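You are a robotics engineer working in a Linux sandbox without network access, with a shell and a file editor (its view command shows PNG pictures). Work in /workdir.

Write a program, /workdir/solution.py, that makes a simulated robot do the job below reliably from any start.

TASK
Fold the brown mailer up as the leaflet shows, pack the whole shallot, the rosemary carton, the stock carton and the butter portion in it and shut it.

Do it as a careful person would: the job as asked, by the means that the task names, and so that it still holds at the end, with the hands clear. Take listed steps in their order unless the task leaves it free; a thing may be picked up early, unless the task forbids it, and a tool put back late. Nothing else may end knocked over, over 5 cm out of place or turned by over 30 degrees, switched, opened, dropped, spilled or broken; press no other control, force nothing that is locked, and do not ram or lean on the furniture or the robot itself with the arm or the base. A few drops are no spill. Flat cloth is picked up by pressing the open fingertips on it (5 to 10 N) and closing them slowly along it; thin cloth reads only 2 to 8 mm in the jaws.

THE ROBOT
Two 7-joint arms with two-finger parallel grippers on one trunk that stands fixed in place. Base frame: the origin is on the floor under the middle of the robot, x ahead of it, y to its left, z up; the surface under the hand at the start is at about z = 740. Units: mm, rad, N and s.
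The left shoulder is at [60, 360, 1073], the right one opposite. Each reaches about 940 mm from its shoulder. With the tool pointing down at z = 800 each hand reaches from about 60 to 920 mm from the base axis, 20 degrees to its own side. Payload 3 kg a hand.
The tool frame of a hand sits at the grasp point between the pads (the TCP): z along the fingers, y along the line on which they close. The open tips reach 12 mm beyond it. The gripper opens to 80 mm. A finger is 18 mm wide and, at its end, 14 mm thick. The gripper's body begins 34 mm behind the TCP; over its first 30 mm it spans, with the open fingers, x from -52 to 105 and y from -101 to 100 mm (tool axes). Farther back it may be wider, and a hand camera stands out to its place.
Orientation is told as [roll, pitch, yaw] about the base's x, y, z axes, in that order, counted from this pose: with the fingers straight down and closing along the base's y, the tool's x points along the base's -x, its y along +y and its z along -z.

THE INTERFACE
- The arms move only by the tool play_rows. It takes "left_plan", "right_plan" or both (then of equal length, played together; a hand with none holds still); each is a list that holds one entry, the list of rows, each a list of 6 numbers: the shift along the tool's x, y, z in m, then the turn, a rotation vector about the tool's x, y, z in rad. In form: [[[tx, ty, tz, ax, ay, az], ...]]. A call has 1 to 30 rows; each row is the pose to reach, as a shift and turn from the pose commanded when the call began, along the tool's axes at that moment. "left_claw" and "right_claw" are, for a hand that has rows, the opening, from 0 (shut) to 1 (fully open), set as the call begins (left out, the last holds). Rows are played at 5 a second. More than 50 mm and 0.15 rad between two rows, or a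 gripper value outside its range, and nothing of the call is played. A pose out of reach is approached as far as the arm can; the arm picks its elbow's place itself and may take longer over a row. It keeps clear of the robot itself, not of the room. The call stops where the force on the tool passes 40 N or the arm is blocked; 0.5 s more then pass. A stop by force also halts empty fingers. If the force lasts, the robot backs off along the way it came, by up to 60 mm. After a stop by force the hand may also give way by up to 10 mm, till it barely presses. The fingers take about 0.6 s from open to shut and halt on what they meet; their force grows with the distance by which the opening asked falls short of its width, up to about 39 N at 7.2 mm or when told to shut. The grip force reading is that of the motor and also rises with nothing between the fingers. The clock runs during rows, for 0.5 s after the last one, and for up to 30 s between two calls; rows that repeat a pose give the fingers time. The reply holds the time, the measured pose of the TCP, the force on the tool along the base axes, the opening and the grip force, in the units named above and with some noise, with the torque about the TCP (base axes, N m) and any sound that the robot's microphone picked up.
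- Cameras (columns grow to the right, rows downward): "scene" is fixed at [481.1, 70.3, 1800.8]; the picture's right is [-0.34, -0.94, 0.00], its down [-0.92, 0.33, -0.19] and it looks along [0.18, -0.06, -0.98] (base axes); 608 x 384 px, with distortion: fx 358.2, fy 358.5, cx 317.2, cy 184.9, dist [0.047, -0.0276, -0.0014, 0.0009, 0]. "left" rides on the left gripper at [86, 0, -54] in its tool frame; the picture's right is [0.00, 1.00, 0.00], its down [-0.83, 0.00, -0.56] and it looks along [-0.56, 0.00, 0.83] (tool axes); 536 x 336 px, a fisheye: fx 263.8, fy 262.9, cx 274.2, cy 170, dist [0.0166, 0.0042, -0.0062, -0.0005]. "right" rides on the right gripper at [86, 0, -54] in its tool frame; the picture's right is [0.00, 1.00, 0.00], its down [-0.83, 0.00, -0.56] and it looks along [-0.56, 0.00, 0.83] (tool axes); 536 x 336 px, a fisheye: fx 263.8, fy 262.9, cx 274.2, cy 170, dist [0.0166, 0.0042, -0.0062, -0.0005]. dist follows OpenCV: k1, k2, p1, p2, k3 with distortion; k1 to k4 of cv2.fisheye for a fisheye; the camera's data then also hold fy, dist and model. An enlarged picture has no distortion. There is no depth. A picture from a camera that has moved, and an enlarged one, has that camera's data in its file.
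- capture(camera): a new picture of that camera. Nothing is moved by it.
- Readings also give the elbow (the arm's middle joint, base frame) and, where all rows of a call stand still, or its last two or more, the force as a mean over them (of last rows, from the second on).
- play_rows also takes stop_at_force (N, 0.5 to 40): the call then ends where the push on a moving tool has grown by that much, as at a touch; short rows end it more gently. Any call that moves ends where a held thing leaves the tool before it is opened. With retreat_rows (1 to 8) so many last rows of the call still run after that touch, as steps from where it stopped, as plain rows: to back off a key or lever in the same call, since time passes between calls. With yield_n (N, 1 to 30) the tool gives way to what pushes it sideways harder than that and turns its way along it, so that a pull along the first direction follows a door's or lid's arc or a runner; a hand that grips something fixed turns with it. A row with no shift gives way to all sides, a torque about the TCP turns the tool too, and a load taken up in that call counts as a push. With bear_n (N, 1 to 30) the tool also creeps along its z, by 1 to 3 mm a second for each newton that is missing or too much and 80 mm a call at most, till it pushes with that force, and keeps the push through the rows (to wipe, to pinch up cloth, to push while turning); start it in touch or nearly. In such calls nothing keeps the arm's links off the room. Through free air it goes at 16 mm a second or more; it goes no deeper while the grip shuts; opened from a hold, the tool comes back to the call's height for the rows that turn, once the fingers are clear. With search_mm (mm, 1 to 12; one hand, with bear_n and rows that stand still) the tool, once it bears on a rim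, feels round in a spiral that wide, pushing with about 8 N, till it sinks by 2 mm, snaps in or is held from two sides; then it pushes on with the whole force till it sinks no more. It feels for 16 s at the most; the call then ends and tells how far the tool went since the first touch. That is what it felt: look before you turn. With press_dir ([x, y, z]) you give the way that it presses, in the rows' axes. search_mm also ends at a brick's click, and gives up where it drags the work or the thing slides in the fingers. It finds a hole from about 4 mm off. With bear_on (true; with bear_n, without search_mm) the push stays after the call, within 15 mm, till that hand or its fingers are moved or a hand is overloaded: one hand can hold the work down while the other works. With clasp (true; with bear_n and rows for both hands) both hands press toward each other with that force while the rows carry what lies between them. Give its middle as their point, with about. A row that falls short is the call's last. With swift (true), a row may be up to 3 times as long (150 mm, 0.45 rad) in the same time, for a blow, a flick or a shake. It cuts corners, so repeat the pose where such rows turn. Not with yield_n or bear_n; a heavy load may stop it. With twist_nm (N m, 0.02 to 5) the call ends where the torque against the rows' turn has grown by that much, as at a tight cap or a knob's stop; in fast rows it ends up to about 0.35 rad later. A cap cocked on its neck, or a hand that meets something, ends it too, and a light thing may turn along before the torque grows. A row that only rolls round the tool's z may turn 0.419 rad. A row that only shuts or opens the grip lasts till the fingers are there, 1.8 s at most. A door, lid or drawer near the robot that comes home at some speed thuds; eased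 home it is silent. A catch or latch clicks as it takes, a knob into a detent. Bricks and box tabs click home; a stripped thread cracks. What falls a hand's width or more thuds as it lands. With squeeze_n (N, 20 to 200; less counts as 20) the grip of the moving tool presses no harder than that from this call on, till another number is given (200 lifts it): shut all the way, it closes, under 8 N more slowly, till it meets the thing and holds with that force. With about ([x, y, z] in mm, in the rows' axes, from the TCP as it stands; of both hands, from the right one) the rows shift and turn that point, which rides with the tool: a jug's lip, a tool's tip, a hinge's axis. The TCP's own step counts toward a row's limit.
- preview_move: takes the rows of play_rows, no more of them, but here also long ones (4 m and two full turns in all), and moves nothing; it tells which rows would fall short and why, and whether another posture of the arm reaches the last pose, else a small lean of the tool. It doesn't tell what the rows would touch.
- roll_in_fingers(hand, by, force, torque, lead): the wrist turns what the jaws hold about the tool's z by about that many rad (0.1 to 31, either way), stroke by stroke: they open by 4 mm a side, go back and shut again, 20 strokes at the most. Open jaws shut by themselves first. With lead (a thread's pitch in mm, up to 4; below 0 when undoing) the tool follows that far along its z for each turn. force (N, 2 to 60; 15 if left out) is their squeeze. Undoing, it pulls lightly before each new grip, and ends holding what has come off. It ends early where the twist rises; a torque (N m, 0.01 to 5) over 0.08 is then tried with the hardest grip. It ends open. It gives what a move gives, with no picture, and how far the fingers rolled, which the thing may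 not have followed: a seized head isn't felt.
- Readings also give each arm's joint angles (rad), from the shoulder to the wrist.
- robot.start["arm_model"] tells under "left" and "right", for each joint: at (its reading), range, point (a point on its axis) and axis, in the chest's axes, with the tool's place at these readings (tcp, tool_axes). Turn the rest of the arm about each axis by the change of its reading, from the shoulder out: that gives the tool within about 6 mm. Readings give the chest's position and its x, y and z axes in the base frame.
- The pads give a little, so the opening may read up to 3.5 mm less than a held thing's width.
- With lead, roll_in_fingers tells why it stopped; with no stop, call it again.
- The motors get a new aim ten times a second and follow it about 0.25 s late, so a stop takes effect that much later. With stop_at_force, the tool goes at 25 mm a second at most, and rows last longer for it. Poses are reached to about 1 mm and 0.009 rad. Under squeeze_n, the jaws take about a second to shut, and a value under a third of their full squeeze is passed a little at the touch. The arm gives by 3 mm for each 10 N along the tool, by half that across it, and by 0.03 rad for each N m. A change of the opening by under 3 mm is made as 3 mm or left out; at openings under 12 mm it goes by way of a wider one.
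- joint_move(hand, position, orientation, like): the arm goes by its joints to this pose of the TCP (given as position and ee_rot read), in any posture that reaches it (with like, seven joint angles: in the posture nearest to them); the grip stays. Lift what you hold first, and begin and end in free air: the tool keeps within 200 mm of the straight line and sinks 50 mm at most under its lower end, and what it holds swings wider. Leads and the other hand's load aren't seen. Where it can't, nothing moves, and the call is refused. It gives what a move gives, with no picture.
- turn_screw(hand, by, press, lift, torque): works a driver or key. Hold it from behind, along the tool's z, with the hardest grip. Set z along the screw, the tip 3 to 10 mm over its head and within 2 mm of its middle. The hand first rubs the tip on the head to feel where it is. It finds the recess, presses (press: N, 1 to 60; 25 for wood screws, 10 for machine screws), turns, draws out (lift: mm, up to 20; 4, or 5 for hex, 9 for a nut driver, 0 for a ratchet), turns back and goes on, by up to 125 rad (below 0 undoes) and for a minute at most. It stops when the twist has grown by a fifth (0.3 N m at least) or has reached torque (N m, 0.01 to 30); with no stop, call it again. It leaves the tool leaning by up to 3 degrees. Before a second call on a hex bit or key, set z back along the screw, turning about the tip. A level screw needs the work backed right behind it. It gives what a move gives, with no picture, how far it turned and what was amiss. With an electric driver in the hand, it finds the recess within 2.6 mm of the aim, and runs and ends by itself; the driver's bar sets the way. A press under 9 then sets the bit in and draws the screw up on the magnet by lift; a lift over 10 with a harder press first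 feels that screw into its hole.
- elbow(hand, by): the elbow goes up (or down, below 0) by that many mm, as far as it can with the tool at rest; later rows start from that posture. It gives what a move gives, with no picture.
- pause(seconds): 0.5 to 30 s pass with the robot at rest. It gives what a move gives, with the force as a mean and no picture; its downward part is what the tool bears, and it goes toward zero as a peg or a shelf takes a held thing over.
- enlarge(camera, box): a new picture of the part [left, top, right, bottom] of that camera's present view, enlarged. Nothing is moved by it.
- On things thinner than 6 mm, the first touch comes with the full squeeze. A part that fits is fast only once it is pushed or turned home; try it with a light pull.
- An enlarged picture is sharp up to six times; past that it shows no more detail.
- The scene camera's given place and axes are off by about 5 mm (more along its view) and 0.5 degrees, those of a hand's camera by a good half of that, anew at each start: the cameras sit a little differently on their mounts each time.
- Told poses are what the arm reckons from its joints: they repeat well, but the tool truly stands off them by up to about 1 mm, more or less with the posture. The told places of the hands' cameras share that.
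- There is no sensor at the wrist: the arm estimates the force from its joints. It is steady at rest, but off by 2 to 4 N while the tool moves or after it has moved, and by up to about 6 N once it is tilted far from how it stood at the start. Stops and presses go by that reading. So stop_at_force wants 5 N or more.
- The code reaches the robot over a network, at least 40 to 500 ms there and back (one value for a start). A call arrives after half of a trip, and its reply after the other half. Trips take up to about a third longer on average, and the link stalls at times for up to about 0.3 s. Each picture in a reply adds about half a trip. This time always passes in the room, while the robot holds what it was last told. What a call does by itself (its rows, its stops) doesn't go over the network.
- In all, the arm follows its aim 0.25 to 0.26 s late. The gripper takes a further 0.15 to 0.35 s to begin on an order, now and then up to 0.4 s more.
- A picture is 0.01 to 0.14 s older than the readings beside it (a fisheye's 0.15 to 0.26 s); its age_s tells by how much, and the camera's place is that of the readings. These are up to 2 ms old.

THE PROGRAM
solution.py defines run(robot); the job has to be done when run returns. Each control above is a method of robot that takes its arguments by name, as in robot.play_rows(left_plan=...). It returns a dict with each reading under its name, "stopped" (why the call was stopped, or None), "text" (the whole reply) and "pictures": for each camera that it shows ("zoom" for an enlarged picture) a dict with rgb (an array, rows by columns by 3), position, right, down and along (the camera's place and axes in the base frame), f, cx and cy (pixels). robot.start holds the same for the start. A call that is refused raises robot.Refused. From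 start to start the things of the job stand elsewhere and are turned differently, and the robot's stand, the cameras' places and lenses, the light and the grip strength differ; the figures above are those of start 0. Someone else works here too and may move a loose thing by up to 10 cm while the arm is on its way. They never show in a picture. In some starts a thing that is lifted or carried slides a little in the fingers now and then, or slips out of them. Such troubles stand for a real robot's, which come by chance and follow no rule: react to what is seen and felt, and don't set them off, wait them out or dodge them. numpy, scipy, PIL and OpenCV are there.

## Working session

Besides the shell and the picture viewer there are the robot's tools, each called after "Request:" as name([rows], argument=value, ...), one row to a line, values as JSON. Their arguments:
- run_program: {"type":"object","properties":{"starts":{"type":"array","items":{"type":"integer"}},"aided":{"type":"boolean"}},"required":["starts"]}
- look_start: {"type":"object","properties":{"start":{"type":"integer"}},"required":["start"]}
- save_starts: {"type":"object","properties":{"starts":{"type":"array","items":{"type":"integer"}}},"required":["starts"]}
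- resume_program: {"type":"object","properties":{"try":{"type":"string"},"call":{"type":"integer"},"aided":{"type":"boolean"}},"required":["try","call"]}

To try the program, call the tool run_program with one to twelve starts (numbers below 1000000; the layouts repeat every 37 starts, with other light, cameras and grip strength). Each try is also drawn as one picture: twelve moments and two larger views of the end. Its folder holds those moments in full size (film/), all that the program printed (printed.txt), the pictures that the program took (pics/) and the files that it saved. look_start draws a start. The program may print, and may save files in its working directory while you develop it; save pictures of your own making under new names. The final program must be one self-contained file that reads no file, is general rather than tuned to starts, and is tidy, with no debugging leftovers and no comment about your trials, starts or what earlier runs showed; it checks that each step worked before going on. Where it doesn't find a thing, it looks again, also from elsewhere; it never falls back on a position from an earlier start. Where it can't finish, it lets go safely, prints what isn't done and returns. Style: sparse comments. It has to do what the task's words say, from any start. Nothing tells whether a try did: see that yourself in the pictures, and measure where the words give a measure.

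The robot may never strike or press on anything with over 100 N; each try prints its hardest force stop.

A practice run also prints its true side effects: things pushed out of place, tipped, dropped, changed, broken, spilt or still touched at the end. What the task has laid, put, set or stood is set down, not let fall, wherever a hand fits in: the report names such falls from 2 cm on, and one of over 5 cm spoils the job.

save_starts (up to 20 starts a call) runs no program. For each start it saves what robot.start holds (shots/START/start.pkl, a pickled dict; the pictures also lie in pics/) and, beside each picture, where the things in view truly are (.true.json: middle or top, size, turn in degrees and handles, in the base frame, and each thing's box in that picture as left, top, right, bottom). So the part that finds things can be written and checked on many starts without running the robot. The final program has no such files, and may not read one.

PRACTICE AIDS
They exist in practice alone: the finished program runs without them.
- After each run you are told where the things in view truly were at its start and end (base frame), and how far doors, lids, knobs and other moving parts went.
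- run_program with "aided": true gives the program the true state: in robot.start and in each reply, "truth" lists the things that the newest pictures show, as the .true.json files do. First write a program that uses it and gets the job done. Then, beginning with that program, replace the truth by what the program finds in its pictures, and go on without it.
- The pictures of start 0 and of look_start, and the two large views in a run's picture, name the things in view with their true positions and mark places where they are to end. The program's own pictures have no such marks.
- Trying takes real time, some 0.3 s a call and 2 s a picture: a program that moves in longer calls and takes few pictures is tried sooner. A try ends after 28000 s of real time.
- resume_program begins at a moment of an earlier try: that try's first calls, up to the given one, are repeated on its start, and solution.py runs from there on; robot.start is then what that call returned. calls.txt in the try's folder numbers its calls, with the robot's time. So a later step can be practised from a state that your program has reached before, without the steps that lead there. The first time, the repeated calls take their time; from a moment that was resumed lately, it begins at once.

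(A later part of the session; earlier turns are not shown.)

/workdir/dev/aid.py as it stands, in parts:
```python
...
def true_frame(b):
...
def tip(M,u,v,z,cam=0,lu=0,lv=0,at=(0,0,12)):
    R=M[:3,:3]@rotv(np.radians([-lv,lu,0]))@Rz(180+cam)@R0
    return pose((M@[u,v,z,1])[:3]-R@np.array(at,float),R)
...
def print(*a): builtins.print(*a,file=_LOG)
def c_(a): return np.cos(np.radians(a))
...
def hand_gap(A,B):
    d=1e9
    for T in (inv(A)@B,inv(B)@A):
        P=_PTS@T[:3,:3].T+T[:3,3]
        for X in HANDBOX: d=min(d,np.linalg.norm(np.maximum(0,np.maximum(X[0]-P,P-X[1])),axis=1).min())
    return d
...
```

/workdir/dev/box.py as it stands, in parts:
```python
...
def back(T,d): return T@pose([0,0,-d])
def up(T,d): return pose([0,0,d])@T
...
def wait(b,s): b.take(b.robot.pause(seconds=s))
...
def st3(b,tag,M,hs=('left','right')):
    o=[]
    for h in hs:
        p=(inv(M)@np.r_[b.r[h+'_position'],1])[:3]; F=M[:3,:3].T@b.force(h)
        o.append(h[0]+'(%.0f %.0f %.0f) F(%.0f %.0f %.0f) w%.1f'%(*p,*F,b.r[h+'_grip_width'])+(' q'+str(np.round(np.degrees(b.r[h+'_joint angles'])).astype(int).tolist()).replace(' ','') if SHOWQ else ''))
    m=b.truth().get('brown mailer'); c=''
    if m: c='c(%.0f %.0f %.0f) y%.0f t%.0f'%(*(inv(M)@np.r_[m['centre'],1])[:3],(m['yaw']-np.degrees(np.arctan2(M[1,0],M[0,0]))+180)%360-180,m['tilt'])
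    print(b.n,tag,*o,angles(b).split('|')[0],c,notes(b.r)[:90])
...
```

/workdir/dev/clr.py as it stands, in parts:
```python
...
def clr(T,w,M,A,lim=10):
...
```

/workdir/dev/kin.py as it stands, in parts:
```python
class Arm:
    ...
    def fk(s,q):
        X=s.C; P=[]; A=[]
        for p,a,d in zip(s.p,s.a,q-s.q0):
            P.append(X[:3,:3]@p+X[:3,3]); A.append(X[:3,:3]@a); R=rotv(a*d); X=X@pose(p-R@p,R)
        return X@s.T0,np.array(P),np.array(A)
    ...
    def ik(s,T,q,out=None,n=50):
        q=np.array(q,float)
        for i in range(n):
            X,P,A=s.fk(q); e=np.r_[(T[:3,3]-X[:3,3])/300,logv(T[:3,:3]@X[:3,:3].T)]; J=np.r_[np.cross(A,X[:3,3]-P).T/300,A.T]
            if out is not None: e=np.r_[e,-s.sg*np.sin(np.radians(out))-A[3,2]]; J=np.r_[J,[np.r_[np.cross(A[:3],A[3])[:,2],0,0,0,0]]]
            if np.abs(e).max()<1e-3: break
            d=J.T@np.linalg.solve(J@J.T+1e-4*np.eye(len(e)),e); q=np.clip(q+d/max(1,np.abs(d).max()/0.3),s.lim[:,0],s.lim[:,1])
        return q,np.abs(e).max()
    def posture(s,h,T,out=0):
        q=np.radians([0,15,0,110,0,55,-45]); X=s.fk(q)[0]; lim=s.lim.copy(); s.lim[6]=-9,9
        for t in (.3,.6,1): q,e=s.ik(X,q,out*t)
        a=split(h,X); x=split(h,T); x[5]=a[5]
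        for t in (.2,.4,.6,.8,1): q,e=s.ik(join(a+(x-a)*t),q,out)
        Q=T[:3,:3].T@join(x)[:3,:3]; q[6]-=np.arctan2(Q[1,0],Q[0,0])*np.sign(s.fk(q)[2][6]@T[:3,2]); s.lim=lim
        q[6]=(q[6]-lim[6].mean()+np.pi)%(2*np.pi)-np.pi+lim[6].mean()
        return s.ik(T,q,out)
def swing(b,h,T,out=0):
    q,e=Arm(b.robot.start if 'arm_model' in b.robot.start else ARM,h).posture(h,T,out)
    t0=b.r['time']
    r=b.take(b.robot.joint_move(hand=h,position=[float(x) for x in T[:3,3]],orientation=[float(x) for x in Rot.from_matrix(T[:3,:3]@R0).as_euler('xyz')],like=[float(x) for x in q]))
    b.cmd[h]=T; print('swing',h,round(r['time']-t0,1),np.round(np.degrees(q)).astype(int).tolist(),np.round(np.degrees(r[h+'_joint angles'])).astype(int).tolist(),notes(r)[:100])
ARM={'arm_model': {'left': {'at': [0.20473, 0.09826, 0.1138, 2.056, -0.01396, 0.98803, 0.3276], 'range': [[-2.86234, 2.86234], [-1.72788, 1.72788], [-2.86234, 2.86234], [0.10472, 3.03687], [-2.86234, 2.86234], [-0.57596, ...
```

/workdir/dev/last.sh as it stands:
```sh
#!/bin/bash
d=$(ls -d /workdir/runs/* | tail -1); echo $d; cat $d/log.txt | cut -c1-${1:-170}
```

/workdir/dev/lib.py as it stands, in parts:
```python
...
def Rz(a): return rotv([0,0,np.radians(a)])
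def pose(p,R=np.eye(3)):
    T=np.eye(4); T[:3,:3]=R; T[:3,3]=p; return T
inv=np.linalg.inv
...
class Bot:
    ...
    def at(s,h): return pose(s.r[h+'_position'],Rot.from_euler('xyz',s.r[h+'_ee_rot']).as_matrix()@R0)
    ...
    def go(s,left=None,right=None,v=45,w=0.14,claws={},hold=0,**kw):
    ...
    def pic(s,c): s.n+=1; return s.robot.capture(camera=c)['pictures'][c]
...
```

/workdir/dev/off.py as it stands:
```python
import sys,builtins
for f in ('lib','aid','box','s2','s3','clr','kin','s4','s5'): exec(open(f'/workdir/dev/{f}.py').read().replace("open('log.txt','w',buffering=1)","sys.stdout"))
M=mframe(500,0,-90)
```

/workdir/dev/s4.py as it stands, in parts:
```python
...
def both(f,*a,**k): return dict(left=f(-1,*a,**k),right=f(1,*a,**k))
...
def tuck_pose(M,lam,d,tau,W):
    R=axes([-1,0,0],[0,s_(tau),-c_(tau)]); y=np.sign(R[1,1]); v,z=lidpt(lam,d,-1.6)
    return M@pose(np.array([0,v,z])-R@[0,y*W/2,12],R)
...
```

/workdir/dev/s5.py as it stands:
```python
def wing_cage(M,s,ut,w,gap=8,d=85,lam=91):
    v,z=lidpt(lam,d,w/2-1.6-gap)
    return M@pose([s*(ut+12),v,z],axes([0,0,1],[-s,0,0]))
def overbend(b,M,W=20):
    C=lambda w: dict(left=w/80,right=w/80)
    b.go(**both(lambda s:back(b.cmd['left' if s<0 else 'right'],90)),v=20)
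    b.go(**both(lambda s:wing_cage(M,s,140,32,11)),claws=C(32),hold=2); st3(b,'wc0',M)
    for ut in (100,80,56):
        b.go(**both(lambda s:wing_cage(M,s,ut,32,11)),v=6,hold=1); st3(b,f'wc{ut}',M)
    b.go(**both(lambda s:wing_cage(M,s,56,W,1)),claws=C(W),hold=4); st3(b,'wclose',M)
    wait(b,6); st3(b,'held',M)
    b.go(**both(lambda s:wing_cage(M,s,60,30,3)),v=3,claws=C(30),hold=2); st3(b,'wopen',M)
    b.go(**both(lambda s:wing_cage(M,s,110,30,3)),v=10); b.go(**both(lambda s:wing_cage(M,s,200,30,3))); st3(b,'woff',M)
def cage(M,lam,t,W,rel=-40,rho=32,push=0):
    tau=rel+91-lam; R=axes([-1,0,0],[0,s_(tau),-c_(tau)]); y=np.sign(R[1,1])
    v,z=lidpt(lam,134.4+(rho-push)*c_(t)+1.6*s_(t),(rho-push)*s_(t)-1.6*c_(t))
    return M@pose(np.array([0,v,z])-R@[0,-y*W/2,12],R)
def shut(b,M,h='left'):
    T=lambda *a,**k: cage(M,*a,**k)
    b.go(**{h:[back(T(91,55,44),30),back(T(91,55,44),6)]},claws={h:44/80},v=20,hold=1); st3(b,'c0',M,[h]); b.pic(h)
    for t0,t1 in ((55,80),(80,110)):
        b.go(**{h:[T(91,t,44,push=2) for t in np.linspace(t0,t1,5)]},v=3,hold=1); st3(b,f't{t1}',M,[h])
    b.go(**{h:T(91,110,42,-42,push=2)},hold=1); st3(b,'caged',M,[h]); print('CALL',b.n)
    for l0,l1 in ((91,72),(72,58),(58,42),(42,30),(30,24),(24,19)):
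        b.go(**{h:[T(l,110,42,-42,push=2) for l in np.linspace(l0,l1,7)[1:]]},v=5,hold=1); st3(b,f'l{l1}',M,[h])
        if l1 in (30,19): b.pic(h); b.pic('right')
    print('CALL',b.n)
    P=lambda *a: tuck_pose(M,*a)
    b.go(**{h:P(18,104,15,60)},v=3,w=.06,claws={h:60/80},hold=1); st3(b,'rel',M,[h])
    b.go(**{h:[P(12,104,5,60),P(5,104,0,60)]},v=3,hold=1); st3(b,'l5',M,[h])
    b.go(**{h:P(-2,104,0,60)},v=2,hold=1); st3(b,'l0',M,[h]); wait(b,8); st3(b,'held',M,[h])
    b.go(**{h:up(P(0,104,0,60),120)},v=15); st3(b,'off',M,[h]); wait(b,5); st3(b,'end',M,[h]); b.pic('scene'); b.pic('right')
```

Request:
resume_program(try="059_start5", call=235, aided=true)

```text
start 5: the program crashed; ended at 694 s after 13 calls; force stops 0; side effects: none; picture: runs/062_start5/film.png
truly, at the start (base frame, mm): brown mailer middle [613.0, 9.0, 742.0], turned -172.0 degrees; whole shallot middle [640.0, 304.0, 755.0], turned -166.0 degrees; brown mailer inside top [614.0, 5.0, 743.0], turned -172.0 degrees; rosemary carton middle [480.0, 249.0, 751.0], turned -50.0 degrees; stock carton middle [588.0, -419.0, 751.0], turned 68.0 degrees; butter portion middle [448.0, -336.0, 751.0], turned 58.0 degrees; brown mailer right lid wing middle [523.0, -208.0, 742.0], turned to 0.0 degrees (shut 90.0, open 0.0); brown mailer front wall middle [599.0, 108.0, 742.0], turned to -0.0 degrees (shut 90.0, open 0.0); brown mailer lid middle [642.0, -189.0, 742.0], turned to -0.0 degrees (shut 90.0, open 0.0); brown mailer tuck flap middle [655.0, -283.0, 742.0], turned to 0.0 degrees (shut 90.0, open 0.0); brown mailer left front ear middle [734.0, 126.0, 742.0], turned to -0.0 degrees (shut 90.0, open 0.0); brown mailer right back ear middle [493.0, -109.0, 742.0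], turned to -0.0 degrees (shut 90.0, open 0.0); brown mailer right front ear middle [465.0, 88.0, 742.0], turned to -0.0 degrees (shut 90.0, open 0.0); brown mailer back wall middle [628.0, -91.0, 742.0], turned to 0.0 degrees (shut 90.0, open 0.0); brown mailer left outer wall middle [752.0, 29.0, 742.0], turned to 0.0 degrees (shut 90.0, open 0.0); brown mailer right outer wall middle [475.0, -11.0, 742.0], turned to 0.0 degrees (shut 90.0, open 0.0)
truly, at the end (base frame, mm): brown mailer middle [518.0, -44.0, 741.0], turned -98.0 degrees; whole shallot middle [690.0, 369.0, 755.0], turned 180.0 degrees; brown mailer inside top [522.0, -44.0, 743.0], turned -98.0 degrees; rosemary carton middle [541.0, 389.0, 751.0], turned 0.0 degrees; stock carton middle [588.0, -419.0, 751.0], turned 68.0 degrees; butter portion middle [439.0, -410.0, 751.0], turned 0.0 degrees; brown mailer right lid wing middle [550.0, -144.0, 874.0], turned to 96.5 degrees (shut 90.0, open 0.0); brown mailer right wall top middle [504.0, -148.0, 805.0], turned to 87.0 degrees (shut 90.0, open 0.0); brown mailer right back ear middle [541.0, -153.0, 772.0], turned to 89.6 degrees (shut 90.0, open 0.0); brown mailer right outer wall middle [503.0, -151.0, 773.0], turned to 89.6 degrees (shut 90.0, open 0.0); brown mailer right inner wall middle [504.0, -144.0, 774.0], turned to 92.4 degrees (shut 90.0, open 0.0); brown mailer left lid wing middle [576.0, 45.0, 874.0], turned to 93.7 degrees (shut 90.0, open 0.0); brown mailer lid middle [586.0, -53.0, 872.0], turned to -0.0 degrees (shut 90.0, open 0.0); brown mailer tuck flap middle [563.0, -50.0, 955.0], turned to 55.0 degrees (shut 90.0, open 0.0); brown mailer left wall top middle [532.0, 60.0, 805.0], turned to 88.3 degrees (shut 90.0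, open 0.0); brown mailer back wall middle [586.0, -53.0, 773.0], turned to 90.0 degrees (shut 90.0, open 0.0)
truly, parts that move: brown mailer right lid wing turns from 90 (shut) to 0 (open) degrees: 0 at the start, 0 to 161.8 on the way, 96.5 at the end; brown mailer front wall turns from 90 (shut) to 0 (open) degrees: -0 at the start, -0 to -0 on the way, -0 at the end; brown mailer lid turns from 90 (shut) to 0 (open) degrees: -0 at the start, -0.1 to 0.7 on the way, -0 at the end; brown mailer tuck flap turns from 90 (shut) to 0 (open) degrees: 0 at the start, 0 to 55.1 on the way, 55 at the end; brown mailer left front ear turns from 90 (shut) to 0 (open) degrees: -0 at the start, -0 to -0 on the way, -0 at the end; brown mailer right back ear turns from 90 (shut) to 0 (open) degrees: -0 at the start, -0 to 89.6 on the way, 89.6 at the end; brown mailer right front ear turns from 90 (shut) to 0 (open) degrees: -0 at the start, -0 to -0 on the way, -0 at the end; brown mailer back wall turns from 90 (shut) to 0 (open) degrees: 0 at the start, 0 to 90 on the way, 90 at the end
Traceback (most recent call last):
  File "solution.py", line 127, in run
    try: main(b)
         ~~~~^^^
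  File "solution.py", line 513, in main
    swing(b,'left',back(cage(M,91,55,44),80),40); print('CALL',b.n); shut(b,M)
    ~~~~~^^^^^^^^^^^^^^^^^^^^^^^^^^^^^^^^^^^^^^^
  File "solution.py", line 251, in swing
    r=b.take(b.robot.joint_move(hand=h,position=[float(x) for x in T[:3,3]],orientation=[float(x) for x in Rot.from_matrix(T[:3,:3]@R0).as_euler('xyz')],like=[float(x) for x in q]))
             ~~~~~~~~~~~~~~~~~~^^^^^^^^^^^^^^^^^^^^^^^^^^^^^^^^^^^^^^^^^^^^^^^^^^^^^^^^^^^^^^^^^^^^^^^^^^^^^^^^^^^^^^^^^^^^^^^^^^^^^^^^^^^^^^^^^^^^^^^^^^^^^^^^^^^^^^^^^^^^^^^^^^^^^
Refused: it found no way there; nothing moved
```

```bash
cd /workdir; dev/last.sh 200
```

```text
/workdir/runs/062_start5
0 start l(-65 31 159) F(-4 2 -2) w79.6 r(64 34 158) F(4 3 0) w79.6 B=90 lid=1 tuck=55 LBe=90 RBe=90 LT=88 RT=87 LI=91 RI=92 LW=91 RW=89  c(0 0 2) y0 t0 
2 wc0 l(-151 68 150) F(2 3 -2) w31.8 r(152 68 150) F(-0 3 0) w31.6 B=90 lid=1 tuck=55 LBe=90 RBe=90 LT=88 RT=87 LI=91 RI=92 LW=46 RW=56  c(3 -4 1) y1 t0 
3 wc100 l(-112 69 150) F(-3 2 -2) w31.9 r(113 69 150) F(2 3 1) w31.6 B=90 tuck=55 LBe=90 RBe=90 LT=88 RT=87 LI=91 RI=92 LW=83 RW=92  c(3 1 2) y1 t0 
4 wc80 l(-92 68 150) F(-2 3 -3) w31.8 r(92 68 150) F(3 2 1) w32.1 B=90 tuck=55 LBe=90 RBe=90 LT=88 RT=87 LI=91 RI=92 LW=87 RW=144  c(23 7 2) y4 t0 
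5 wc56 l(-67 68 150) F(-2 1 -2) w31.9 r(68 68 150) F(2 3 1) w33.1 B=90 tuck=55 LBe=90 RBe=90 LT=88 RT=87 LI=91 RI=92 LW=147 RW=146  c(8 10 2) y3 t0 
LEFT TOOL 4 5 'stopped in row 4 (right hand): the held thing left the tool; the commanded pose is now the measured one'
7 wclose l(-67 64 150) F(1 3 -1) w18.4 r(67 65 150) F(-1 3 0) w18.1 B=90 tuck=55 LBe=90 RBe=90 LT=88 RT=87 LI=91 RI=92 LW=158 RW=162  c(5 3 2) y0 t0 
8 held l(-67 64 150) F(1 3 -1) w18.4 r(67 65 150) F(-1 3 1) w18.1 B=90 tuck=55 LBe=90 RBe=90 LT=88 RT=87 LI=91 RI=92 LW=158 RW=162  c(5 3 1) y0 t0 
9 wopen l(-72 61 150) F(1 2 -2) w29.8 r(72 61 150) F(-1 4 1) w31.0 B=90 tuck=55 LBe=90 RBe=90 LT=88 RT=87 LI=91 RI=92 LW=137 RW=148  c(9 5 2) y0 t0 
11 woff l(-212 61 150) F(1 2 -2) w29.8 r(212 62 151) F(-0 3 -0) w29.8 B=90 tuck=55 LBe=90 RBe=90 LT=88 RT=87 LI=91 RI=92 LW=94 RW=97  c(41 14 1) y-7 t0 
CALL 11
```

```bash
cd /workdir; python3 - <<'E'
s=open('dev/s5.py').read()
i=s.index("    b.go(**both(lambda s:wing_cage(M,s,60,30,3))"); j=s.index('def cage(')
s=s[:i]+'''    wing_off(b,M)
def wing_off(b,M):
    C=lambda w: dict(left=w/80,right=w/80)
    for w in (36,56,76):
        b.go(**both(lambda s:wing_cage(M,s,56,w,1)),v=5,claws=C(w)); st3(b,f'wopen{w}',M)
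    b.go(**both(lambda s:[wing_cage(M,s,70,76,5),wing_cage(M,s,200,76,5)])); st3(b,'woff',M)
'''+s[j:]
open('dev/s5.py','w').write(s)
E
cat > dev/m.py <<'E'
def main(b):
    M=true_frame(b); M=b.at('left')@inv(wing_cage(np.eye(4),-1,56,20,1)); st3(b,'start',M)
    M=pose([M[0,3],M[1,3],740],Rz(np.degrees(np.arctan2(M[1,0],M[0,0]))))
    wing_off(b,M); print('CALL',b.n)
    M=true_frame(b); b.go(left=up(b.cmd['left'],150),right=up(back(b.cmd['right'],100),30))
    swing(b,'left',up(cage(M,91,55,44,-10),60),40); print('CALL',b.n); shut(b,M)
E
dev/mk.sh dev/aid.py dev/box.py dev/clr.py dev/kin.py dev/s2.py dev/s3.py dev/s4.py dev/s5.py dev/m.py
```

```text
(no output)
```

Request:
resume_program(try="062_start5", call=243, aided=true)

```text
start 5: the program ran to its end; ended at 753 s after 30 calls; force stops 0; side effects: none; picture: runs/063_start5/film.png
truly, at the start (base frame, mm): brown mailer middle [613.0, 9.0, 742.0], turned -172.0 degrees; whole shallot middle [640.0, 304.0, 755.0], turned -166.0 degrees; brown mailer inside top [614.0, 5.0, 743.0], turned -172.0 degrees; rosemary carton middle [480.0, 249.0, 751.0], turned -50.0 degrees; stock carton middle [588.0, -419.0, 751.0], turned 68.0 degrees; butter portion middle [448.0, -336.0, 751.0], turned 58.0 degrees; brown mailer right lid wing middle [523.0, -208.0, 742.0], turned to 0.0 degrees (shut 90.0, open 0.0); brown mailer front wall middle [599.0, 108.0, 742.0], turned to -0.0 degrees (shut 90.0, open 0.0); brown mailer lid middle [642.0, -189.0, 742.0], turned to -0.0 degrees (shut 90.0, open 0.0); brown mailer tuck flap middle [655.0, -283.0, 742.0], turned to 0.0 degrees (shut 90.0, open 0.0); brown mailer left front ear middle [734.0, 126.0, 742.0], turned to -0.0 degrees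 (shut 90.0, open 0.0); brown mailer right back ear middle [493.0, -109.0, 742.0], turned to -0.0 degrees (shut 90.0, open 0.0); brown mailer right front ear middle [465.0, 88.0, 742.0], turned to -0.0 degrees (shut 90.0, open 0.0); brown mailer back wall middle [628.0, -91.0, 742.0], turned to 0.0 degrees (shut 90.0, open 0.0); brown mailer left outer wall middle [752.0, 29.0, 742.0], turned to 0.0 degrees (shut 90.0, open 0.0); brown mailer right outer wall middle [475.0, -11.0, 742.0], turned to 0.0 degrees (shut 90.0, open 0.0)
truly, at the end (base frame, mm): brown mailer middle [513.0, -7.0, 741.0], turned -92.0 degrees; whole shallot middle [690.0, 369.0, 755.0], turned 180.0 degrees; rosemary carton middle [541.0, 389.0, 751.0], turned 0.0 degrees; stock carton middle [588.0, -419.0, 751.0], turned 68.0 degrees; butter portion middle [439.0, -410.0, 751.0], turned 0.0 degrees; brown mailer tuck flap middle [441.0, -4.0, 870.0], turned to 49.4 degrees (shut 90.0, open 0.0); brown mailer lid middle [524.0, -8.0, 841.0], turned to 55.5 degrees (shut 90.0, open 0.0); brown mailer right lid wing middle [506.0, -101.0, 823.0], turned to 96.2 degrees (shut 90.0, open 0.0); brown mailer left lid wing middle [514.0, 88.0, 823.0], turned to 93.5 degrees (shut 90.0, open 0.0); brown mailer front wall middle [445.0, -4.0, 773.0], turned to 91.1 degrees (shut 90.0, open 0.0); brown mailer right wall top middle [509.0, -112.0, 805.0], turned to 86.9 degrees (shut 90.0, open 0.0); brown mailer left wall top middle [518.0, 98.0, 805.0], turned to 88.3 degrees (shut 90.0, open 0.0); brown mailer left front ear middle [480.0, 99.0, 771.0], turned to 89.6 degrees (shut 90.0, open 0.0); brown mailer right inner wall middle [509.0, -108.0, 774.0], turned to 92.4 degrees (shut 90.0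, open 0.0); brown mailer left inner wall middle [518.0, 94.0, 774.0], turned to 91.1 degrees (shut 90.0, open 0.0); brown mailer left outer wall middle [518.0, 101.0, 773.0], turned to 89.6 degrees (shut 90.0, open 0.0)
truly, parts that move: brown mailer right lid wing turns from 90 (shut) to 0 (open) degrees: 0 at the start, 0 to 161.8 on the way, 96.2 at the end; brown mailer front wall turns from 90 (shut) to 0 (open) degrees: -0 at the start, -0 to 91.2 on the way, 91.1 at the end; brown mailer lid turns from 90 (shut) to 0 (open) degrees: -0 at the start, -0.1 to 87.3 on the way, 55.5 at the end; brown mailer tuck flap turns from 90 (shut) to 0 (open) degrees: 0 at the start, 0 to 104.7 on the way, 49.4 at the end; brown mailer left front ear turns from 90 (shut) to 0 (open) degrees: -0 at the start, -0 to 89.6 on the way, 89.6 at the end; brown mailer right back ear turns from 90 (shut) to 0 (open) degrees: -0 at the start, -0 to 89.6 on the way, 89.6 at the end; brown mailer right front ear turns from 90 (shut) to 0 (open) degrees: -0 at the start, -0 to -0 on the way, -0 at the end; brown mailer back wall turns from 90 (shut) to 0 (open) degrees: 0 at the start, 0 to 91.2 on the way, 91.2 at the end
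```

```bash
cd /workdir; dev/last.sh 200
```

```text
/workdir/runs/063_start5
0 start l(-68 64 150) F(1 3 -1) w18.4 r(67 65 150) F(-1 3 1) w18.1 B=90 tuck=55 LBe=90 RBe=90 LT=88 RT=87 LI=91 RI=92 LW=158 RW=162  c(4 3 1) y-0 t0 
1 wopen36 l(-69 57 150) F(-0 3 -2) w35.9 r(68 56 150) F(-1 3 1) w35.9 B=90 tuck=55 LBe=90 RBe=90 LT=88 RT=87 LI=91 RI=92 LW=138 RW=142  c(4 3 2) y-0 t0 
2 wopen56 l(-69 46 150) F(-0 4 -1) w55.9 r(68 45 150) F(-0 4 0) w55.9 B=90 tuck=55 LBe=90 RBe=90 LT=88 RT=87 LI=91 RI=92 LW=95 RW=97  c(2 2 1) y-1 t0 
3 wopen76 l(-68 37 150) F(1 4 -2) w75.9 r(68 36 150) F(-0 3 -0) w75.9 B=90 tuck=55 LBe=90 RBe=90 LT=88 RT=87 LI=91 RI=92 LW=94 RW=96  c(2 1 1) y-1 t0 
4 woff l(-212 40 150) F(0 2 -2) w75.9 r(211 40 150) F(-1 2 0) w75.9 B=90 tuck=55 LBe=90 RBe=90 LT=88 RT=87 LI=91 RI=92 LW=94 RW=96  c(2 1 1) y-1 t0 
CALL 4
swing left 3.5 [-18, 43, 69, 91, -33, 81, -36] [-17, 42, 67, 91, -32, 80, -37] 
CALL 6
7 c0 l(0 76 219) F(-1 0 -1) w43.9 B=90 tuck=55 LBe=90 RBe=90 LT=88 RT=87 LI=91 RI=92 LW=94 RW=96  c(0 0 1) y0 t0 
9 t80 l(0 68 203) F(-2 -0 3) w44.5 F=90 B=90 lid=2 tuck=69 LBe=90 LO=90 RO=90 LT=88 LI=91 LW=94 RW=96  c(0 0 2) y0 t0 
10 t110 l(-0 68 188) F(0 -2 5) w45.0 F=90 B=90 lid=2 tuck=104 LBe=90 LO=90 RO=90 LT=88 LI=91 LW=94 RW=96  c(0 0 2) y0 t0 
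11 caged l(-0 67 187) F(-1 -1 5) w44.9 F=90 B=90 lid=2 tuck=103 LBe=90 LO=90 RO=90 LT=88 LI=91 LW=94 RW=96  c(0 0 2) y0 t0 
CALL 11
12 l72 l(0 28 180) F(1 -0 5) w44.5 F=90 B=91 lid=18 tuck=105 LBe=90 LO=90 RO=90 LT=88 LI=91 LW=94 RW=96  c(1 1 1) y0 t0 
13 l58 l(1 1 166) F(1 -1 4) w44.9 F=90 B=91 lid=30 tuck=103 LBe=90 LO=90 RO=90 LT=88 LI=91 LW=94 RW=96  c(1 3 1) y0 t0 
14 l42 l(-0 -23 143) F(2 -1 3) w45.1 F=90 B=91 lid=46 tuck=100 LBe=90 LO=90 RO=90 LT=88 LI=91 LW=94 RW=96  c(1 6 1) y0 t0 
15 l30 l(0 -37 121) F(1 -2 3) w44.9 F=90 B=91 lid=60 tuck=87 LBe=90 LO=90 RO=90 LT=88 LI=91 LW=94 RW=96  c(1 14 1) y0 t0 
LEFT TOOL 4 7 'stopped in row 4 (left hand): the held thing left the tool; the commanded pose is now the measured one'
19 l24 l(-0 -42 109) F(0 1 1) w44.1 F=90 lid=67 tuck=76 LFe=90 LO=90 LT=88 RT=87 LI=91 LW=94 RW=96  c(0 20 1) y0 t0 
20 l19 l(-0 -45 100) F(2 0 2) w44.2 F=90 lid=72 tuck=71 LFe=90 RO=90 LT=88 RT=87 LI=91 LW=94 RW=96  c(0 23 1) y0 t0 
CALL 22
23 rel l(-0 -60 103) F(2 1 1) w60.4 F=90 lid=72 tuck=62 LFe=90 RO=90 LT=88 RT=87 LI=91 LW=94 RW=96  c(1 15 1) y-1 t0 
24 l5 l(-1 -63 87) F(-0 0 2) w60.1 F=90 lid=84 tuck=62 LFe=90 RO=90 LT=88 RT=87 LI=91 LW=94 RW=96  c(1 12 1) y-1 t0 
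25 l0 l(-0 -63 81) F(-4 -3 17) w59.2 F=91 lid=87 tuck=45 LFe=90 RO=90 LT=88 RT=87 LI=91 LW=94 RW=96  c(2 12 1) y-1 t0 
26 held l(0 -63 80) F(-3 -3 16) w59.5 F=91 lid=87 tuck=40 LFe=90 RO=90 LT=88 RT=87 LI=91 LW=94 RW=96  c(2 12 1) y-1 t0 
27 off l(-0 -63 199) F(0 -0 0) w60.1 F=91 lid=56 tuck=49 LFe=90 LO=90 LT=88 RT=87 LI=91 LW=94 RW=96  c(1 7 1) y0 t0 
28 end l(-0 -63 198) F(-0 -0 0) w60.1 F=91 lid=56 tuck=49 LFe=90 LO=90 LT=88 RT=87 LI=91 LW=94 RW=96  c(1 7 1) y0 t0 
```

```bash
cd /workdir; python3 - <<'E'
s=open('dev/s5.py').read()
i=s.index("def shut(")
s=s[:i]+'''def stop_pose(M,u=0,v=71.5,z=32): return tip(M,u,v,z,90,0,30,(-9,0,12))
def shut(b,M,h='left'):
    T=lambda *a,**k: cage(M,*a,**k); o='right'
    b.go(**{h:[back(T(91,55,44),30),back(T(91,55,44),6)]},claws={h:44/80},v=20,hold=1)
    b.go(**{h:[T(91,t,44,push=2) for t in np.linspace(55,110,9)]},v=3); st3(b,'t110',M,[h])
    L=lambda l0,l1: [T(l,111,43,-42,push=2) for l in np.linspace(l0,l1,int((l0-l1)/2.5)+1)[1:]]
    b.go(**{h:L(91,57)},v=6); st3(b,'l57',M,[h])
    b.go(right=[stop_pose(M,0,110,45),stop_pose(M,0,85)]); b.go(right=stop_pose(M),v=5); st3(b,'stop',M); print('CALL',b.n)
    for l0,l1 in ((57,42),(42,30),(30,24),(24,18)):
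        b.go(**{h:L(l0,l1)},v=5,hold=1); st3(b,f'l{l1}',M)
        if l1 in (30,18): b.pic(h)
    print('CALL',b.n)
    P=lambda *a: tuck_pose(M,*a)
    b.go(**{h:P(17,104,15,60)},v=3,w=.06,claws={h:60/80},hold=1); st3(b,'rel',M,[h])
    b.go(**{h:[P(12,104,5,60),P(5,104,0,60)]},v=3,hold=1); st3(b,'l5',M,[h])
    b.go(**{h:P(-2,104,0,60)},v=2,hold=1); st3(b,'l0',M,[h]); wait(b,3); st3(b,'held',M,[h])
    b.go(**{h:up(P(0,104,0,60),120)},right=[stop_pose(M,0,110,45),stop_pose(M,200,150,150)],v=15); st3(b,'off',M,[h]); wait(b,10); st3(b,'end',M,[h]); b.pic('scene'); b.pic('left')
'''
open('dev/s5.py','w').write(s)
E
cat > dev/m.py <<'E'
def main(b):
    M=true_frame(b); b.go(left=up(b.cmd['left'],150),right=up(back(b.cmd['right'],50),100))
    swing(b,'right',stop_pose(M,260,110,170),40); b.go(right=stop_pose(M,230,130,70))
    swing(b,'left',up(cage(M,91,55,44,-10),60),40); print('CALL',b.n); shut(b,M)
E
cat > /tmp/t.py <<'E'
exec(open('/workdir/dev/off.py').read())
A=Arm(ARM,'right')
S=dict(F=90,B=90,LFe=90,RFe=90,LBe=90,RBe=90,LO=90,RO=90,LT=90,RT=90,LI=90,RI=90,LW=93,RW=93)
for out in (0,40):
    q,e=A.posture('right',stop_pose(M,260,110,170),out)
    for a in ((260,110,170),(230,130,70),(0,110,45),(0,71.5,32)):
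        T=stop_pose(M,*a); q,e=A.ik(T,q,out); print('  ',a,np.round(np.degrees(q)).astype(int),round(e,3), clr(T,80,M,dict(S,lid=33,tuck=105),15) if out==0 else '',round(hand_gap(T,cage(M,57,110,43,-42))),round(hand_gap(T,cage(M,91,110,43,-42))))
E
python3 /tmp/t.py; dev/mk.sh dev/aid.py dev/box.py dev/clr.py dev/kin.py dev/s2.py dev/s3.py dev/s4.py dev/s5.py dev/m.py
```

```text
   (260, 110, 170) [   9   32    0   94    4   84 -173] 0.0 {} 131 104
   (230, 130, 70) [  11   45    0   87    6   77 -172] 0.001 {} 118 93
   (0, 110, 45) [  29   60    0   64   14   83 -157] 0.0 {} 34 0
   (0, 71.5, 32) [  30   54    0   78   15   75 -157] 0.0 {'bbox-lid': 13, 'tip-B': 1, 'fing-B': 11} 8 0
   (260, 110, 170) [ -36   49   58   92  -29   90 -150] 0.0  131 104
   (230, 130, 70) [ -25   59   49   85  -32   84 -150] 0.0  118 93
   (0, 110, 45) [   3   70   43   63  -25   85 -139] 0.001  34 0
   (0, 71.5, 32) [  -1   66   45   77  -25   78 -136] 0.001  8 0
```

Request:
resume_program(try="063_start5", call=247, aided=true)

```text
start 5: the program ran to its end; ended at 721 s after 11 calls; force stops 0; side effects: kit box lid is still touched; kit box flap is still touched; picture: runs/064_start5/film.png
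truly, at the start (base frame, mm): brown mailer middle [613.0, 9.0, 742.0], turned -172.0 degrees; whole shallot middle [640.0, 304.0, 755.0], turned -166.0 degrees; brown mailer inside top [614.0, 5.0, 743.0], turned -172.0 degrees; rosemary carton middle [480.0, 249.0, 751.0], turned -50.0 degrees; stock carton middle [588.0, -419.0, 751.0], turned 68.0 degrees; butter portion middle [448.0, -336.0, 751.0], turned 58.0 degrees; brown mailer right lid wing middle [523.0, -208.0, 742.0], turned to 0.0 degrees (shut 90.0, open 0.0); brown mailer front wall middle [599.0, 108.0, 742.0], turned to -0.0 degrees (shut 90.0, open 0.0); brown mailer lid middle [642.0, -189.0, 742.0], turned to -0.0 degrees (shut 90.0, open 0.0); brown mailer tuck flap middle [655.0, -283.0, 742.0], turned to 0.0 degrees (shut 90.0, open 0.0); brown mailer left front ear middle [734.0, 126.0, 742.0], turned to -0.0 degrees (shut 90.0, open 0.0); brown mailer right back ear middle [493.0, -109.0, 742.0], turned to -0.0 degrees (shut 90.0, open 0.0); brown mailer right front ear middle [465.0, 88.0, 742.0], turned to -0.0 degrees (shut 90.0, open 0.0); brown mailer back wall middle [628.0, -91.0, 742.0], turned to 0.0 degrees (shut 90.0, open 0.0); brown mailer left outer wall middle [752.0, 29.0, 742.0], turned to 0.0 degrees (shut 90.0, open 0.0); brown mailer right outer wall middle [475.0, -11.0, 742.0], turned to 0.0 degrees (shut 90.0, open 0.0)
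truly, at the end (base frame, mm): brown mailer middle [510.0, -7.0, 741.0], turned -92.0 degrees; whole shallot middle [690.0, 369.0, 755.0], turned 180.0 degrees; rosemary carton middle [541.0, 389.0, 751.0], turned 0.0 degrees; stock carton middle [588.0, -419.0, 751.0], turned 68.0 degrees; butter portion middle [439.0, -410.0, 751.0], turned 0.0 degrees; brown mailer tuck flap middle [487.0, -6.0, 899.0], turned to 104.7 degrees (shut 90.0, open 0.0); brown mailer lid middle [542.0, -8.0, 862.0], turned to 30.3 degrees (shut 90.0, open 0.0); brown mailer back wall middle [578.0, -9.0, 773.0], turned to 91.2 degrees (shut 90.0, open 0.0); brown mailer right lid wing middle [518.0, -101.0, 851.0], turned to 96.3 degrees (shut 90.0, open 0.0); brown mailer left lid wing middle [524.0, 88.0, 851.0], turned to 93.6 degrees (shut 90.0, open 0.0); brown mailer right inner wall middle [506.0, -108.0, 774.0], turned to 92.4 degrees (shut 90.0, open 0.0); brown mailer right wall top middle [506.0, -112.0, 805.0], turned to 87.0 degrees (shut 90.0, open 0.0); brown mailer right outer wall middle [506.0, -115.0, 773.0], turned to 89.6 degrees (shut 90.0, open 0.0); brown mailer left wall top middle [513.0, 98.0, 805.0], turned to 88.3 degrees (shut 90.0, open 0.0); brown mailer front wall middle [441.0, -4.0, 773.0], turned to 90.1 degrees (shut 90.0, open 0.0); brown mailer left inner wall middle [513.0, 95.0, 774.0], turned to 91.1 degrees (shut 90.0, open 0.0)
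truly, parts that move: brown mailer right lid wing turns from 90 (shut) to 0 (open) degrees: 0 at the start, 0 to 161.8 on the way, 96.3 at the end; brown mailer front wall turns from 90 (shut) to 0 (open) degrees: -0 at the start, -0 to 90.1 on the way, 90.1 at the end; brown mailer lid turns from 90 (shut) to 0 (open) degrees: -0 at the start, -0 to 30.4 on the way, 30.3 at the end; brown mailer tuck flap turns from 90 (shut) to 0 (open) degrees: 0 at the start, 0 to 105 on the way, 104.7 at the end; brown mailer left front ear turns from 90 (shut) to 0 (open) degrees: -0 at the start, -0 to -0 on the way, -0 at the end; brown mailer right back ear turns from 90 (shut) to 0 (open) degrees: -0 at the start, -0 to -0 on the way, -0 at the end; brown mailer right front ear turns from 90 (shut) to 0 (open) degrees: -0 at the start, -0 to -0 on the way, -0 at the end; brown mailer back wall turns from 90 (shut) to 0 (open) degrees: 0 at the start, 0 to 91.2 on the way, 91.2 at the end
```

```bash
cd /workdir; dev/last.sh 200
```

```text
/workdir/runs/064_start5
swing right 5.3 [-38, 49, 58, 94, -29, 90, -149] [-37, 48, 58, 94, -28, 89, -149] 
swing left 3.5 [-18, 43, 69, 91, -33, 81, -36] [-17, 42, 67, 92, -32, 80, -37] 
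CALL 4
6 t110 l(-0 68 188) F(-1 -1 6) w45.1 F=90 lid=2 tuck=103 LT=88 RT=87 LI=91 RI=92 LW=94 RW=96  c(0 0 2) y0 t0 
7 l57 l(0 1 164) F(1 1 3) w44.9 F=90 lid=30 tuck=105 LT=88 RT=87 LI=91 RI=92 LW=94 RW=96  c(1 3 1) y0 t0 
SHORT right 58 0.0 right hand out of reach, approached as far as the arm can: row 5 (row 5: the arm would meet the other arm; short by 10.0 mm and 0.0 rad)
ABORT 8 right hand out of reach, approached as far as the arm can: row 5 (row 5: the arm would meet the other arm; short by 10.0 mm and 0.0 rad)
```

```bash
cd /workdir; sed -i 's/def stop_pose(M,u=0,v=71.5,z=32): return tip(M,u,v,z,90,0,30,(-9,0,12))/def stop_pose(M,u=10,v=71.5,z=46,l=38): return tip(M,u,v,z,90,0,l,(-9,0,12))/; s/L(91,57)/L(91,48)/; s/((57,42),(42,30)/((48,40),(40,30)/; s/stop_pose(M,0,110,45),stop_pose(M,0,85)/stop_pose(M,10,115,50),stop_pose(M,10,90)/; s/stop_pose(M,0,110,45),stop_pose(M,200/stop_pose(M,10,110,50),stop_pose(M,200/' dev/s5.py
cat > /tmp/t.py <<'E'
exec(open('/workdir/dev/off.py').read())
A=Arm(ARM,'right')
S=dict(F=90,B=90,LFe=90,RFe=90,LBe=90,RBe=90,LO=90,RO=90,LT=90,RT=90,LI=90,RI=90,LW=93,RW=93)
T=stop_pose(M)
print(clr(T,80,M,dict(S,lid=42,tuck=105),25),[round(hand_gap(T,cage(M,l,110,43,-42))) for l in (57,52,48,45,40,30,18)],hand_gap(T,tuck_pose(M,0,104,0,60)))
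q,e=A.posture('right',stop_pose(M,10,115,50),40); print(np.degrees(q),e)
E
python3 /tmp/t.py
```

```text
{'cam-table': 23, 'tip-B': 1, 'tip-lid': 12, 'fing-B': 14, 'fing-lid': 14} [19, 29, 35, 37, 41, 49, 60] 31.792580213147772
[   8.84149906   77.0462913    41.26262889   45.08480682  -20.48496872
   99.37136831 -143.57219481] 0.00031853547659049276
```

```bash
cd /workdir; sed -i 's/stop_pose(M,10,115,50),stop_pose(M,10,90)/stop_pose(M,130,100,50),stop_pose(M,10,95)/; s/stop_pose(M,10,110,50),stop_pose(M,200/stop_pose(M,10,100,50),stop_pose(M,200/' dev/s5.py
cat > dev/m.py <<'E'
def main(b):
    M=true_frame(b); shut(b,M)
E
dev/mk.sh dev/aid.py dev/box.py dev/clr.py dev/kin.py dev/s2.py dev/s3.py dev/s4.py dev/s5.py dev/m.py
```

```text
(no output)
```

Request:
resume_program(try="064_start5", call=251, aided=true)

```text
start 5: the program ran to its end; ended at 724 s after 8 calls; force stops 0; side effects: kit box back is still touched; kit box lid is still touched; kit box flap is still touched; picture: runs/065_start5/film.png
truly, at the start (base frame, mm): brown mailer middle [613.0, 9.0, 742.0], turned -172.0 degrees; whole shallot middle [640.0, 304.0, 755.0], turned -166.0 degrees; brown mailer inside top [614.0, 5.0, 743.0], turned -172.0 degrees; rosemary carton middle [480.0, 249.0, 751.0], turned -50.0 degrees; stock carton middle [588.0, -419.0, 751.0], turned 68.0 degrees; butter portion middle [448.0, -336.0, 751.0], turned 58.0 degrees; brown mailer right lid wing middle [523.0, -208.0, 742.0], turned to 0.0 degrees (shut 90.0, open 0.0); brown mailer front wall middle [599.0, 108.0, 742.0], turned to -0.0 degrees (shut 90.0, open 0.0); brown mailer lid middle [642.0, -189.0, 742.0], turned to -0.0 degrees (shut 90.0, open 0.0); brown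 mailer tuck flap middle [655.0, -283.0, 742.0], turned to 0.0 degrees (shut 90.0, open 0.0); brown mailer left front ear middle [734.0, 126.0, 742.0], turned to -0.0 degrees (shut 90.0, open 0.0); brown mailer right back ear middle [493.0, -109.0, 742.0], turned to -0.0 degrees (shut 90.0, open 0.0); brown mailer right front ear middle [465.0, 88.0, 742.0], turned to -0.0 degrees (shut 90.0, open 0.0); brown mailer back wall middle [628.0, -91.0, 742.0], turned to 0.0 degrees (shut 90.0, open 0.0); brown mailer left outer wall middle [752.0, 29.0, 742.0], turned to 0.0 degrees (shut 90.0, open 0.0); brown mailer right outer wall middle [475.0, -11.0, 742.0], turned to 0.0 degrees (shut 90.0, open 0.0)
truly, at the end (base frame, mm): brown mailer middle [512.0, -8.0, 741.0], turned -92.0 degrees; whole shallot middle [690.0, 369.0, 755.0], turned 180.0 degrees; rosemary carton middle [541.0, 389.0, 751.0], turned 0.0 degrees; stock carton middle [588.0, -419.0, 751.0], turned 68.0 degrees; butter portion middle [439.0, -410.0, 751.0], turned 0.0 degrees; brown mailer tuck flap middle [473.0, -6.0, 882.0], turned to 101.4 degrees (shut 90.0, open 0.0); brown mailer back wall middle [581.0, -10.0, 773.0], turned to 91.2 degrees (shut 90.0, open 0.0); brown mailer lid middle [535.0, -8.0, 855.0], turned to 40.6 degrees (shut 90.0, open 0.0); brown mailer left lid wing middle [519.0, 88.0, 840.0], turned to 93.6 degrees (shut 90.0, open 0.0); brown mailer right lid wing middle [513.0, -102.0, 841.0], turned to 96.3 degrees (shut 90.0, open 0.0); brown mailer right inner wall middle [509.0, -109.0, 774.0], turned to 92.4 degrees (shut 90.0, open 0.0); brown mailer right wall top middle [509.0, -113.0, 805.0], turned to 87.0 degrees (shut 90.0, open 0.0); brown mailer front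 wall middle [443.0, -5.0, 773.0], turned to 90.1 degrees (shut 90.0, open 0.0); brown mailer right outer wall middle [509.0, -116.0, 773.0], turned to 89.6 degrees (shut 90.0, open 0.0); brown mailer left wall top middle [516.0, 97.0, 805.0], turned to 88.3 degrees (shut 90.0, open 0.0); brown mailer left inner wall middle [516.0, 94.0, 774.0], turned to 91.1 degrees (shut 90.0, open 0.0)
truly, parts that move: brown mailer right lid wing turns from 90 (shut) to 0 (open) degrees: 0 at the start, 0 to 161.8 on the way, 96.3 at the end; brown mailer front wall turns from 90 (shut) to 0 (open) degrees: -0 at the start, -0 to 90.1 on the way, 90.1 at the end; brown mailer lid turns from 90 (shut) to 0 (open) degrees: -0 at the start, -0 to 40.6 on the way, 40.6 at the end; brown mailer tuck flap turns from 90 (shut) to 0 (open) degrees: 0 at the start, 0 to 103.7 on the way, 101.4 at the end; brown mailer left front ear turns from 90 (shut) to 0 (open) degrees: -0 at the start, -0 to -0 on the way, -0 at the end; brown mailer right back ear turns from 90 (shut) to 0 (open) degrees: -0 at the start, -0 to -0 on the way, -0 at the end; brown mailer right front ear turns from 90 (shut) to 0 (open) degrees: -0 at the start, -0 to -0 on the way, -0 at the end; brown mailer back wall turns from 90 (shut) to 0 (open) degrees: 0 at the start, 0 to 91.2 on the way, 91.2 at the end
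```

```bash
cd /workdir; dev/last.sh 200
```

```text
/workdir/runs/065_start5
2 t110 l(0 68 189) F(-1 -2 6) w45.1 F=90 lid=2 tuck=102 LT=88 RT=87 LI=91 RI=92 LW=94 RW=96  c(1 0 2) y0 t0 
3 l57 l(0 -14 152) F(0 1 2) w44.9 F=90 lid=39 tuck=104 LT=88 RT=87 LI=91 RI=92 LW=94 RW=96  c(2 5 1) y0 t0 
ABORT 5 right hand out of reach, approached as far as the arm can: row 5 (row 5: the arm would meet the other arm; short by 5.0 mm and 0.0 rad)
```

```bash
cd /workdir; cat > /tmp/t.py <<'E'
exec(open('/workdir/dev/off.py').read())
import json,glob
def seg(a,b,c,d):
    t=np.linspace(0,1,30)[:,None]; P=a+(b-a)*t; Q=c+(d-c)*t
    return np.linalg.norm(P[:,None]-Q,axis=-1).min()
def parts(h,q):
    X,P,A=Arm(ARM,h).fk(np.array(q)); p=lambda *v:(X@np.r_[v,1])[:3]
    return dict(fore=(P[3],P[4]),wr=(P[4],P[6]),l7=(P[6],p(0,0,-110)),hand=(p(0,-70,-73),p(0,70,-73)),cam=(p(94,0,-66),p(94,0,-66)),tip=(p(0,0,-34),p(0,0,10))),X,P
for d in sorted(glob.glob('runs/0*/trace.jsonl')):
    for l in open(d):
        r=json.loads(l)
        if 'would meet' in r['note']:
            L,XL,PL=parts('left',r['left_joint angles']);R,XR,PR=parts('right',r['right_joint angles'])
            D=sorted((round(seg(*L[a],*R[b])),a,b) for a in L for b in R)
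            print(d,r['n'],round(hand_gap(XL,XR)),D[:7]); print(np.round((inv(XL)@np.c_[PL,np.ones(7)].T).T[3:,:3]))
E
python3 /tmp/t.py
```

```text
runs/064_start5/trace.jsonl 8 32 [(130, 'hand', 'wr'), (135, 'hand', 'l7'), (136, 'hand', 'hand'), (161, 'hand', 'tip'), (163, 'hand', 'fore'), (167, 'tip', 'tip'), (169, 'tip', 'hand')]
[[ 369. -264. -348.]
 [  77.  -43. -207.]
 [  77.  -43. -207.]
 [   0.   -0. -100.]]
runs/065_start5/trace.jsonl 5 39 [(127, 'hand', 'wr'), (138, 'hand', 'l7'), (139, 'tip', 'tip'), (144, 'hand', 'hand'), (149, 'hand', 'fore'), (154, 'tip', 'hand'), (160, 'hand', 'tip')]
[[ 364. -207. -417.]
 [  82.  -32. -207.]
 [  82.  -32. -207.]
 [   0.   -0. -100.]]
```

View /workdir/runs/065_start5/film.png

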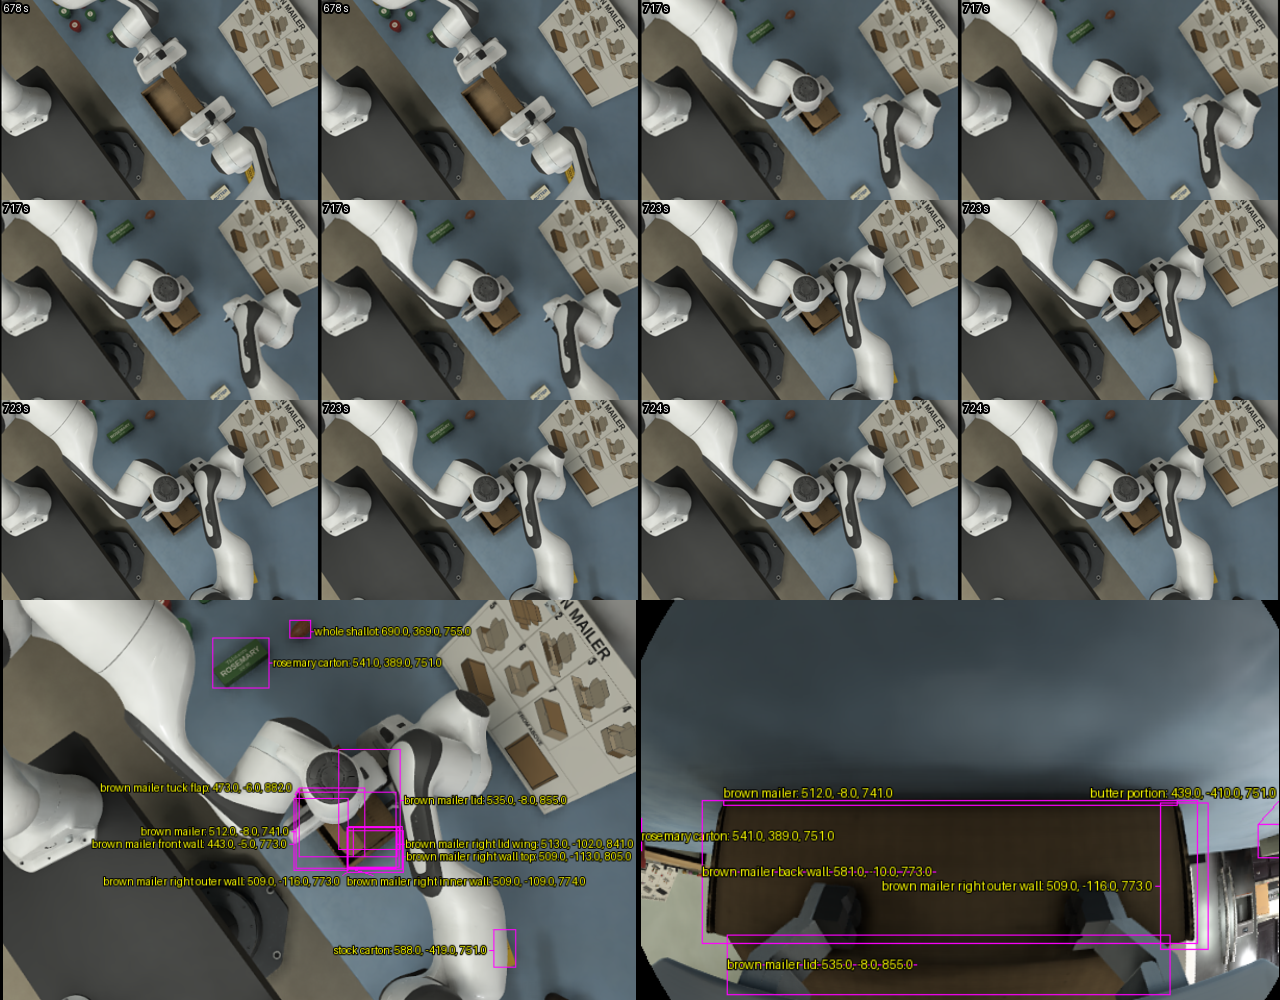

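```bash
cd /workdir; tail -5 runs/065_start5/calls.txt; cat > dev/m.py <<'E'
def main(b):
    M=true_frame(b); h='left'; st3(b,'start',M); T=lambda *a,**k: cage(M,*a,**k)
    L=lambda l0,l1: [T(l,111,43,-42,push=2) for l in np.linspace(l0,l1,int((l0-l1)/2.5)+1)[1:]]
    for l0,l1 in ((48,40),(40,30),(30,24),(24,18)):
        b.go(**{h:L(l0,l1)},v=5,hold=1); st3(b,f'l{l1}',M)
        if l1 in (30,18): b.pic(h)
    print('CALL',b.n)
    P=lambda *a: tuck_pose(M,*a)
    b.go(**{h:P(17,104,15,60)},v=3,w=.06,claws={h:60/80},hold=1); st3(b,'rel',M,[h])
    b.go(right=[pose(M[:3,1]*20)@b.cmd['right'],stop_pose(M,200,100,70)])
    b.go(**{h:[P(12,104,5,60),P(5,104,0,60)]},v=3,hold=1); st3(b,'l5',M,[h])
    b.go(**{h:P(-2,104,0,60)},v=2,hold=1); st3(b,'l0',M,[h]); wait(b,1); st3(b,'held',M,[h])
    b.go(**{h:up(P(0,104,0,60),120)},v=15); st3(b,'off',M,[h]); wait(b,10); st3(b,'end',M,[h]); b.pic('scene'); b.pic('left')
E
dev/mk.sh dev/aid.py dev/box.py dev/clr.py dev/kin.py dev/s2.py dev/s3.py dev/s4.py dev/s5.py dev/m.py
```

```text
255 719.5 s play_rows
256 722.3 s play_rows
257 722.7 s capture
258 723.3 s capture
259 723.8 s capture
```

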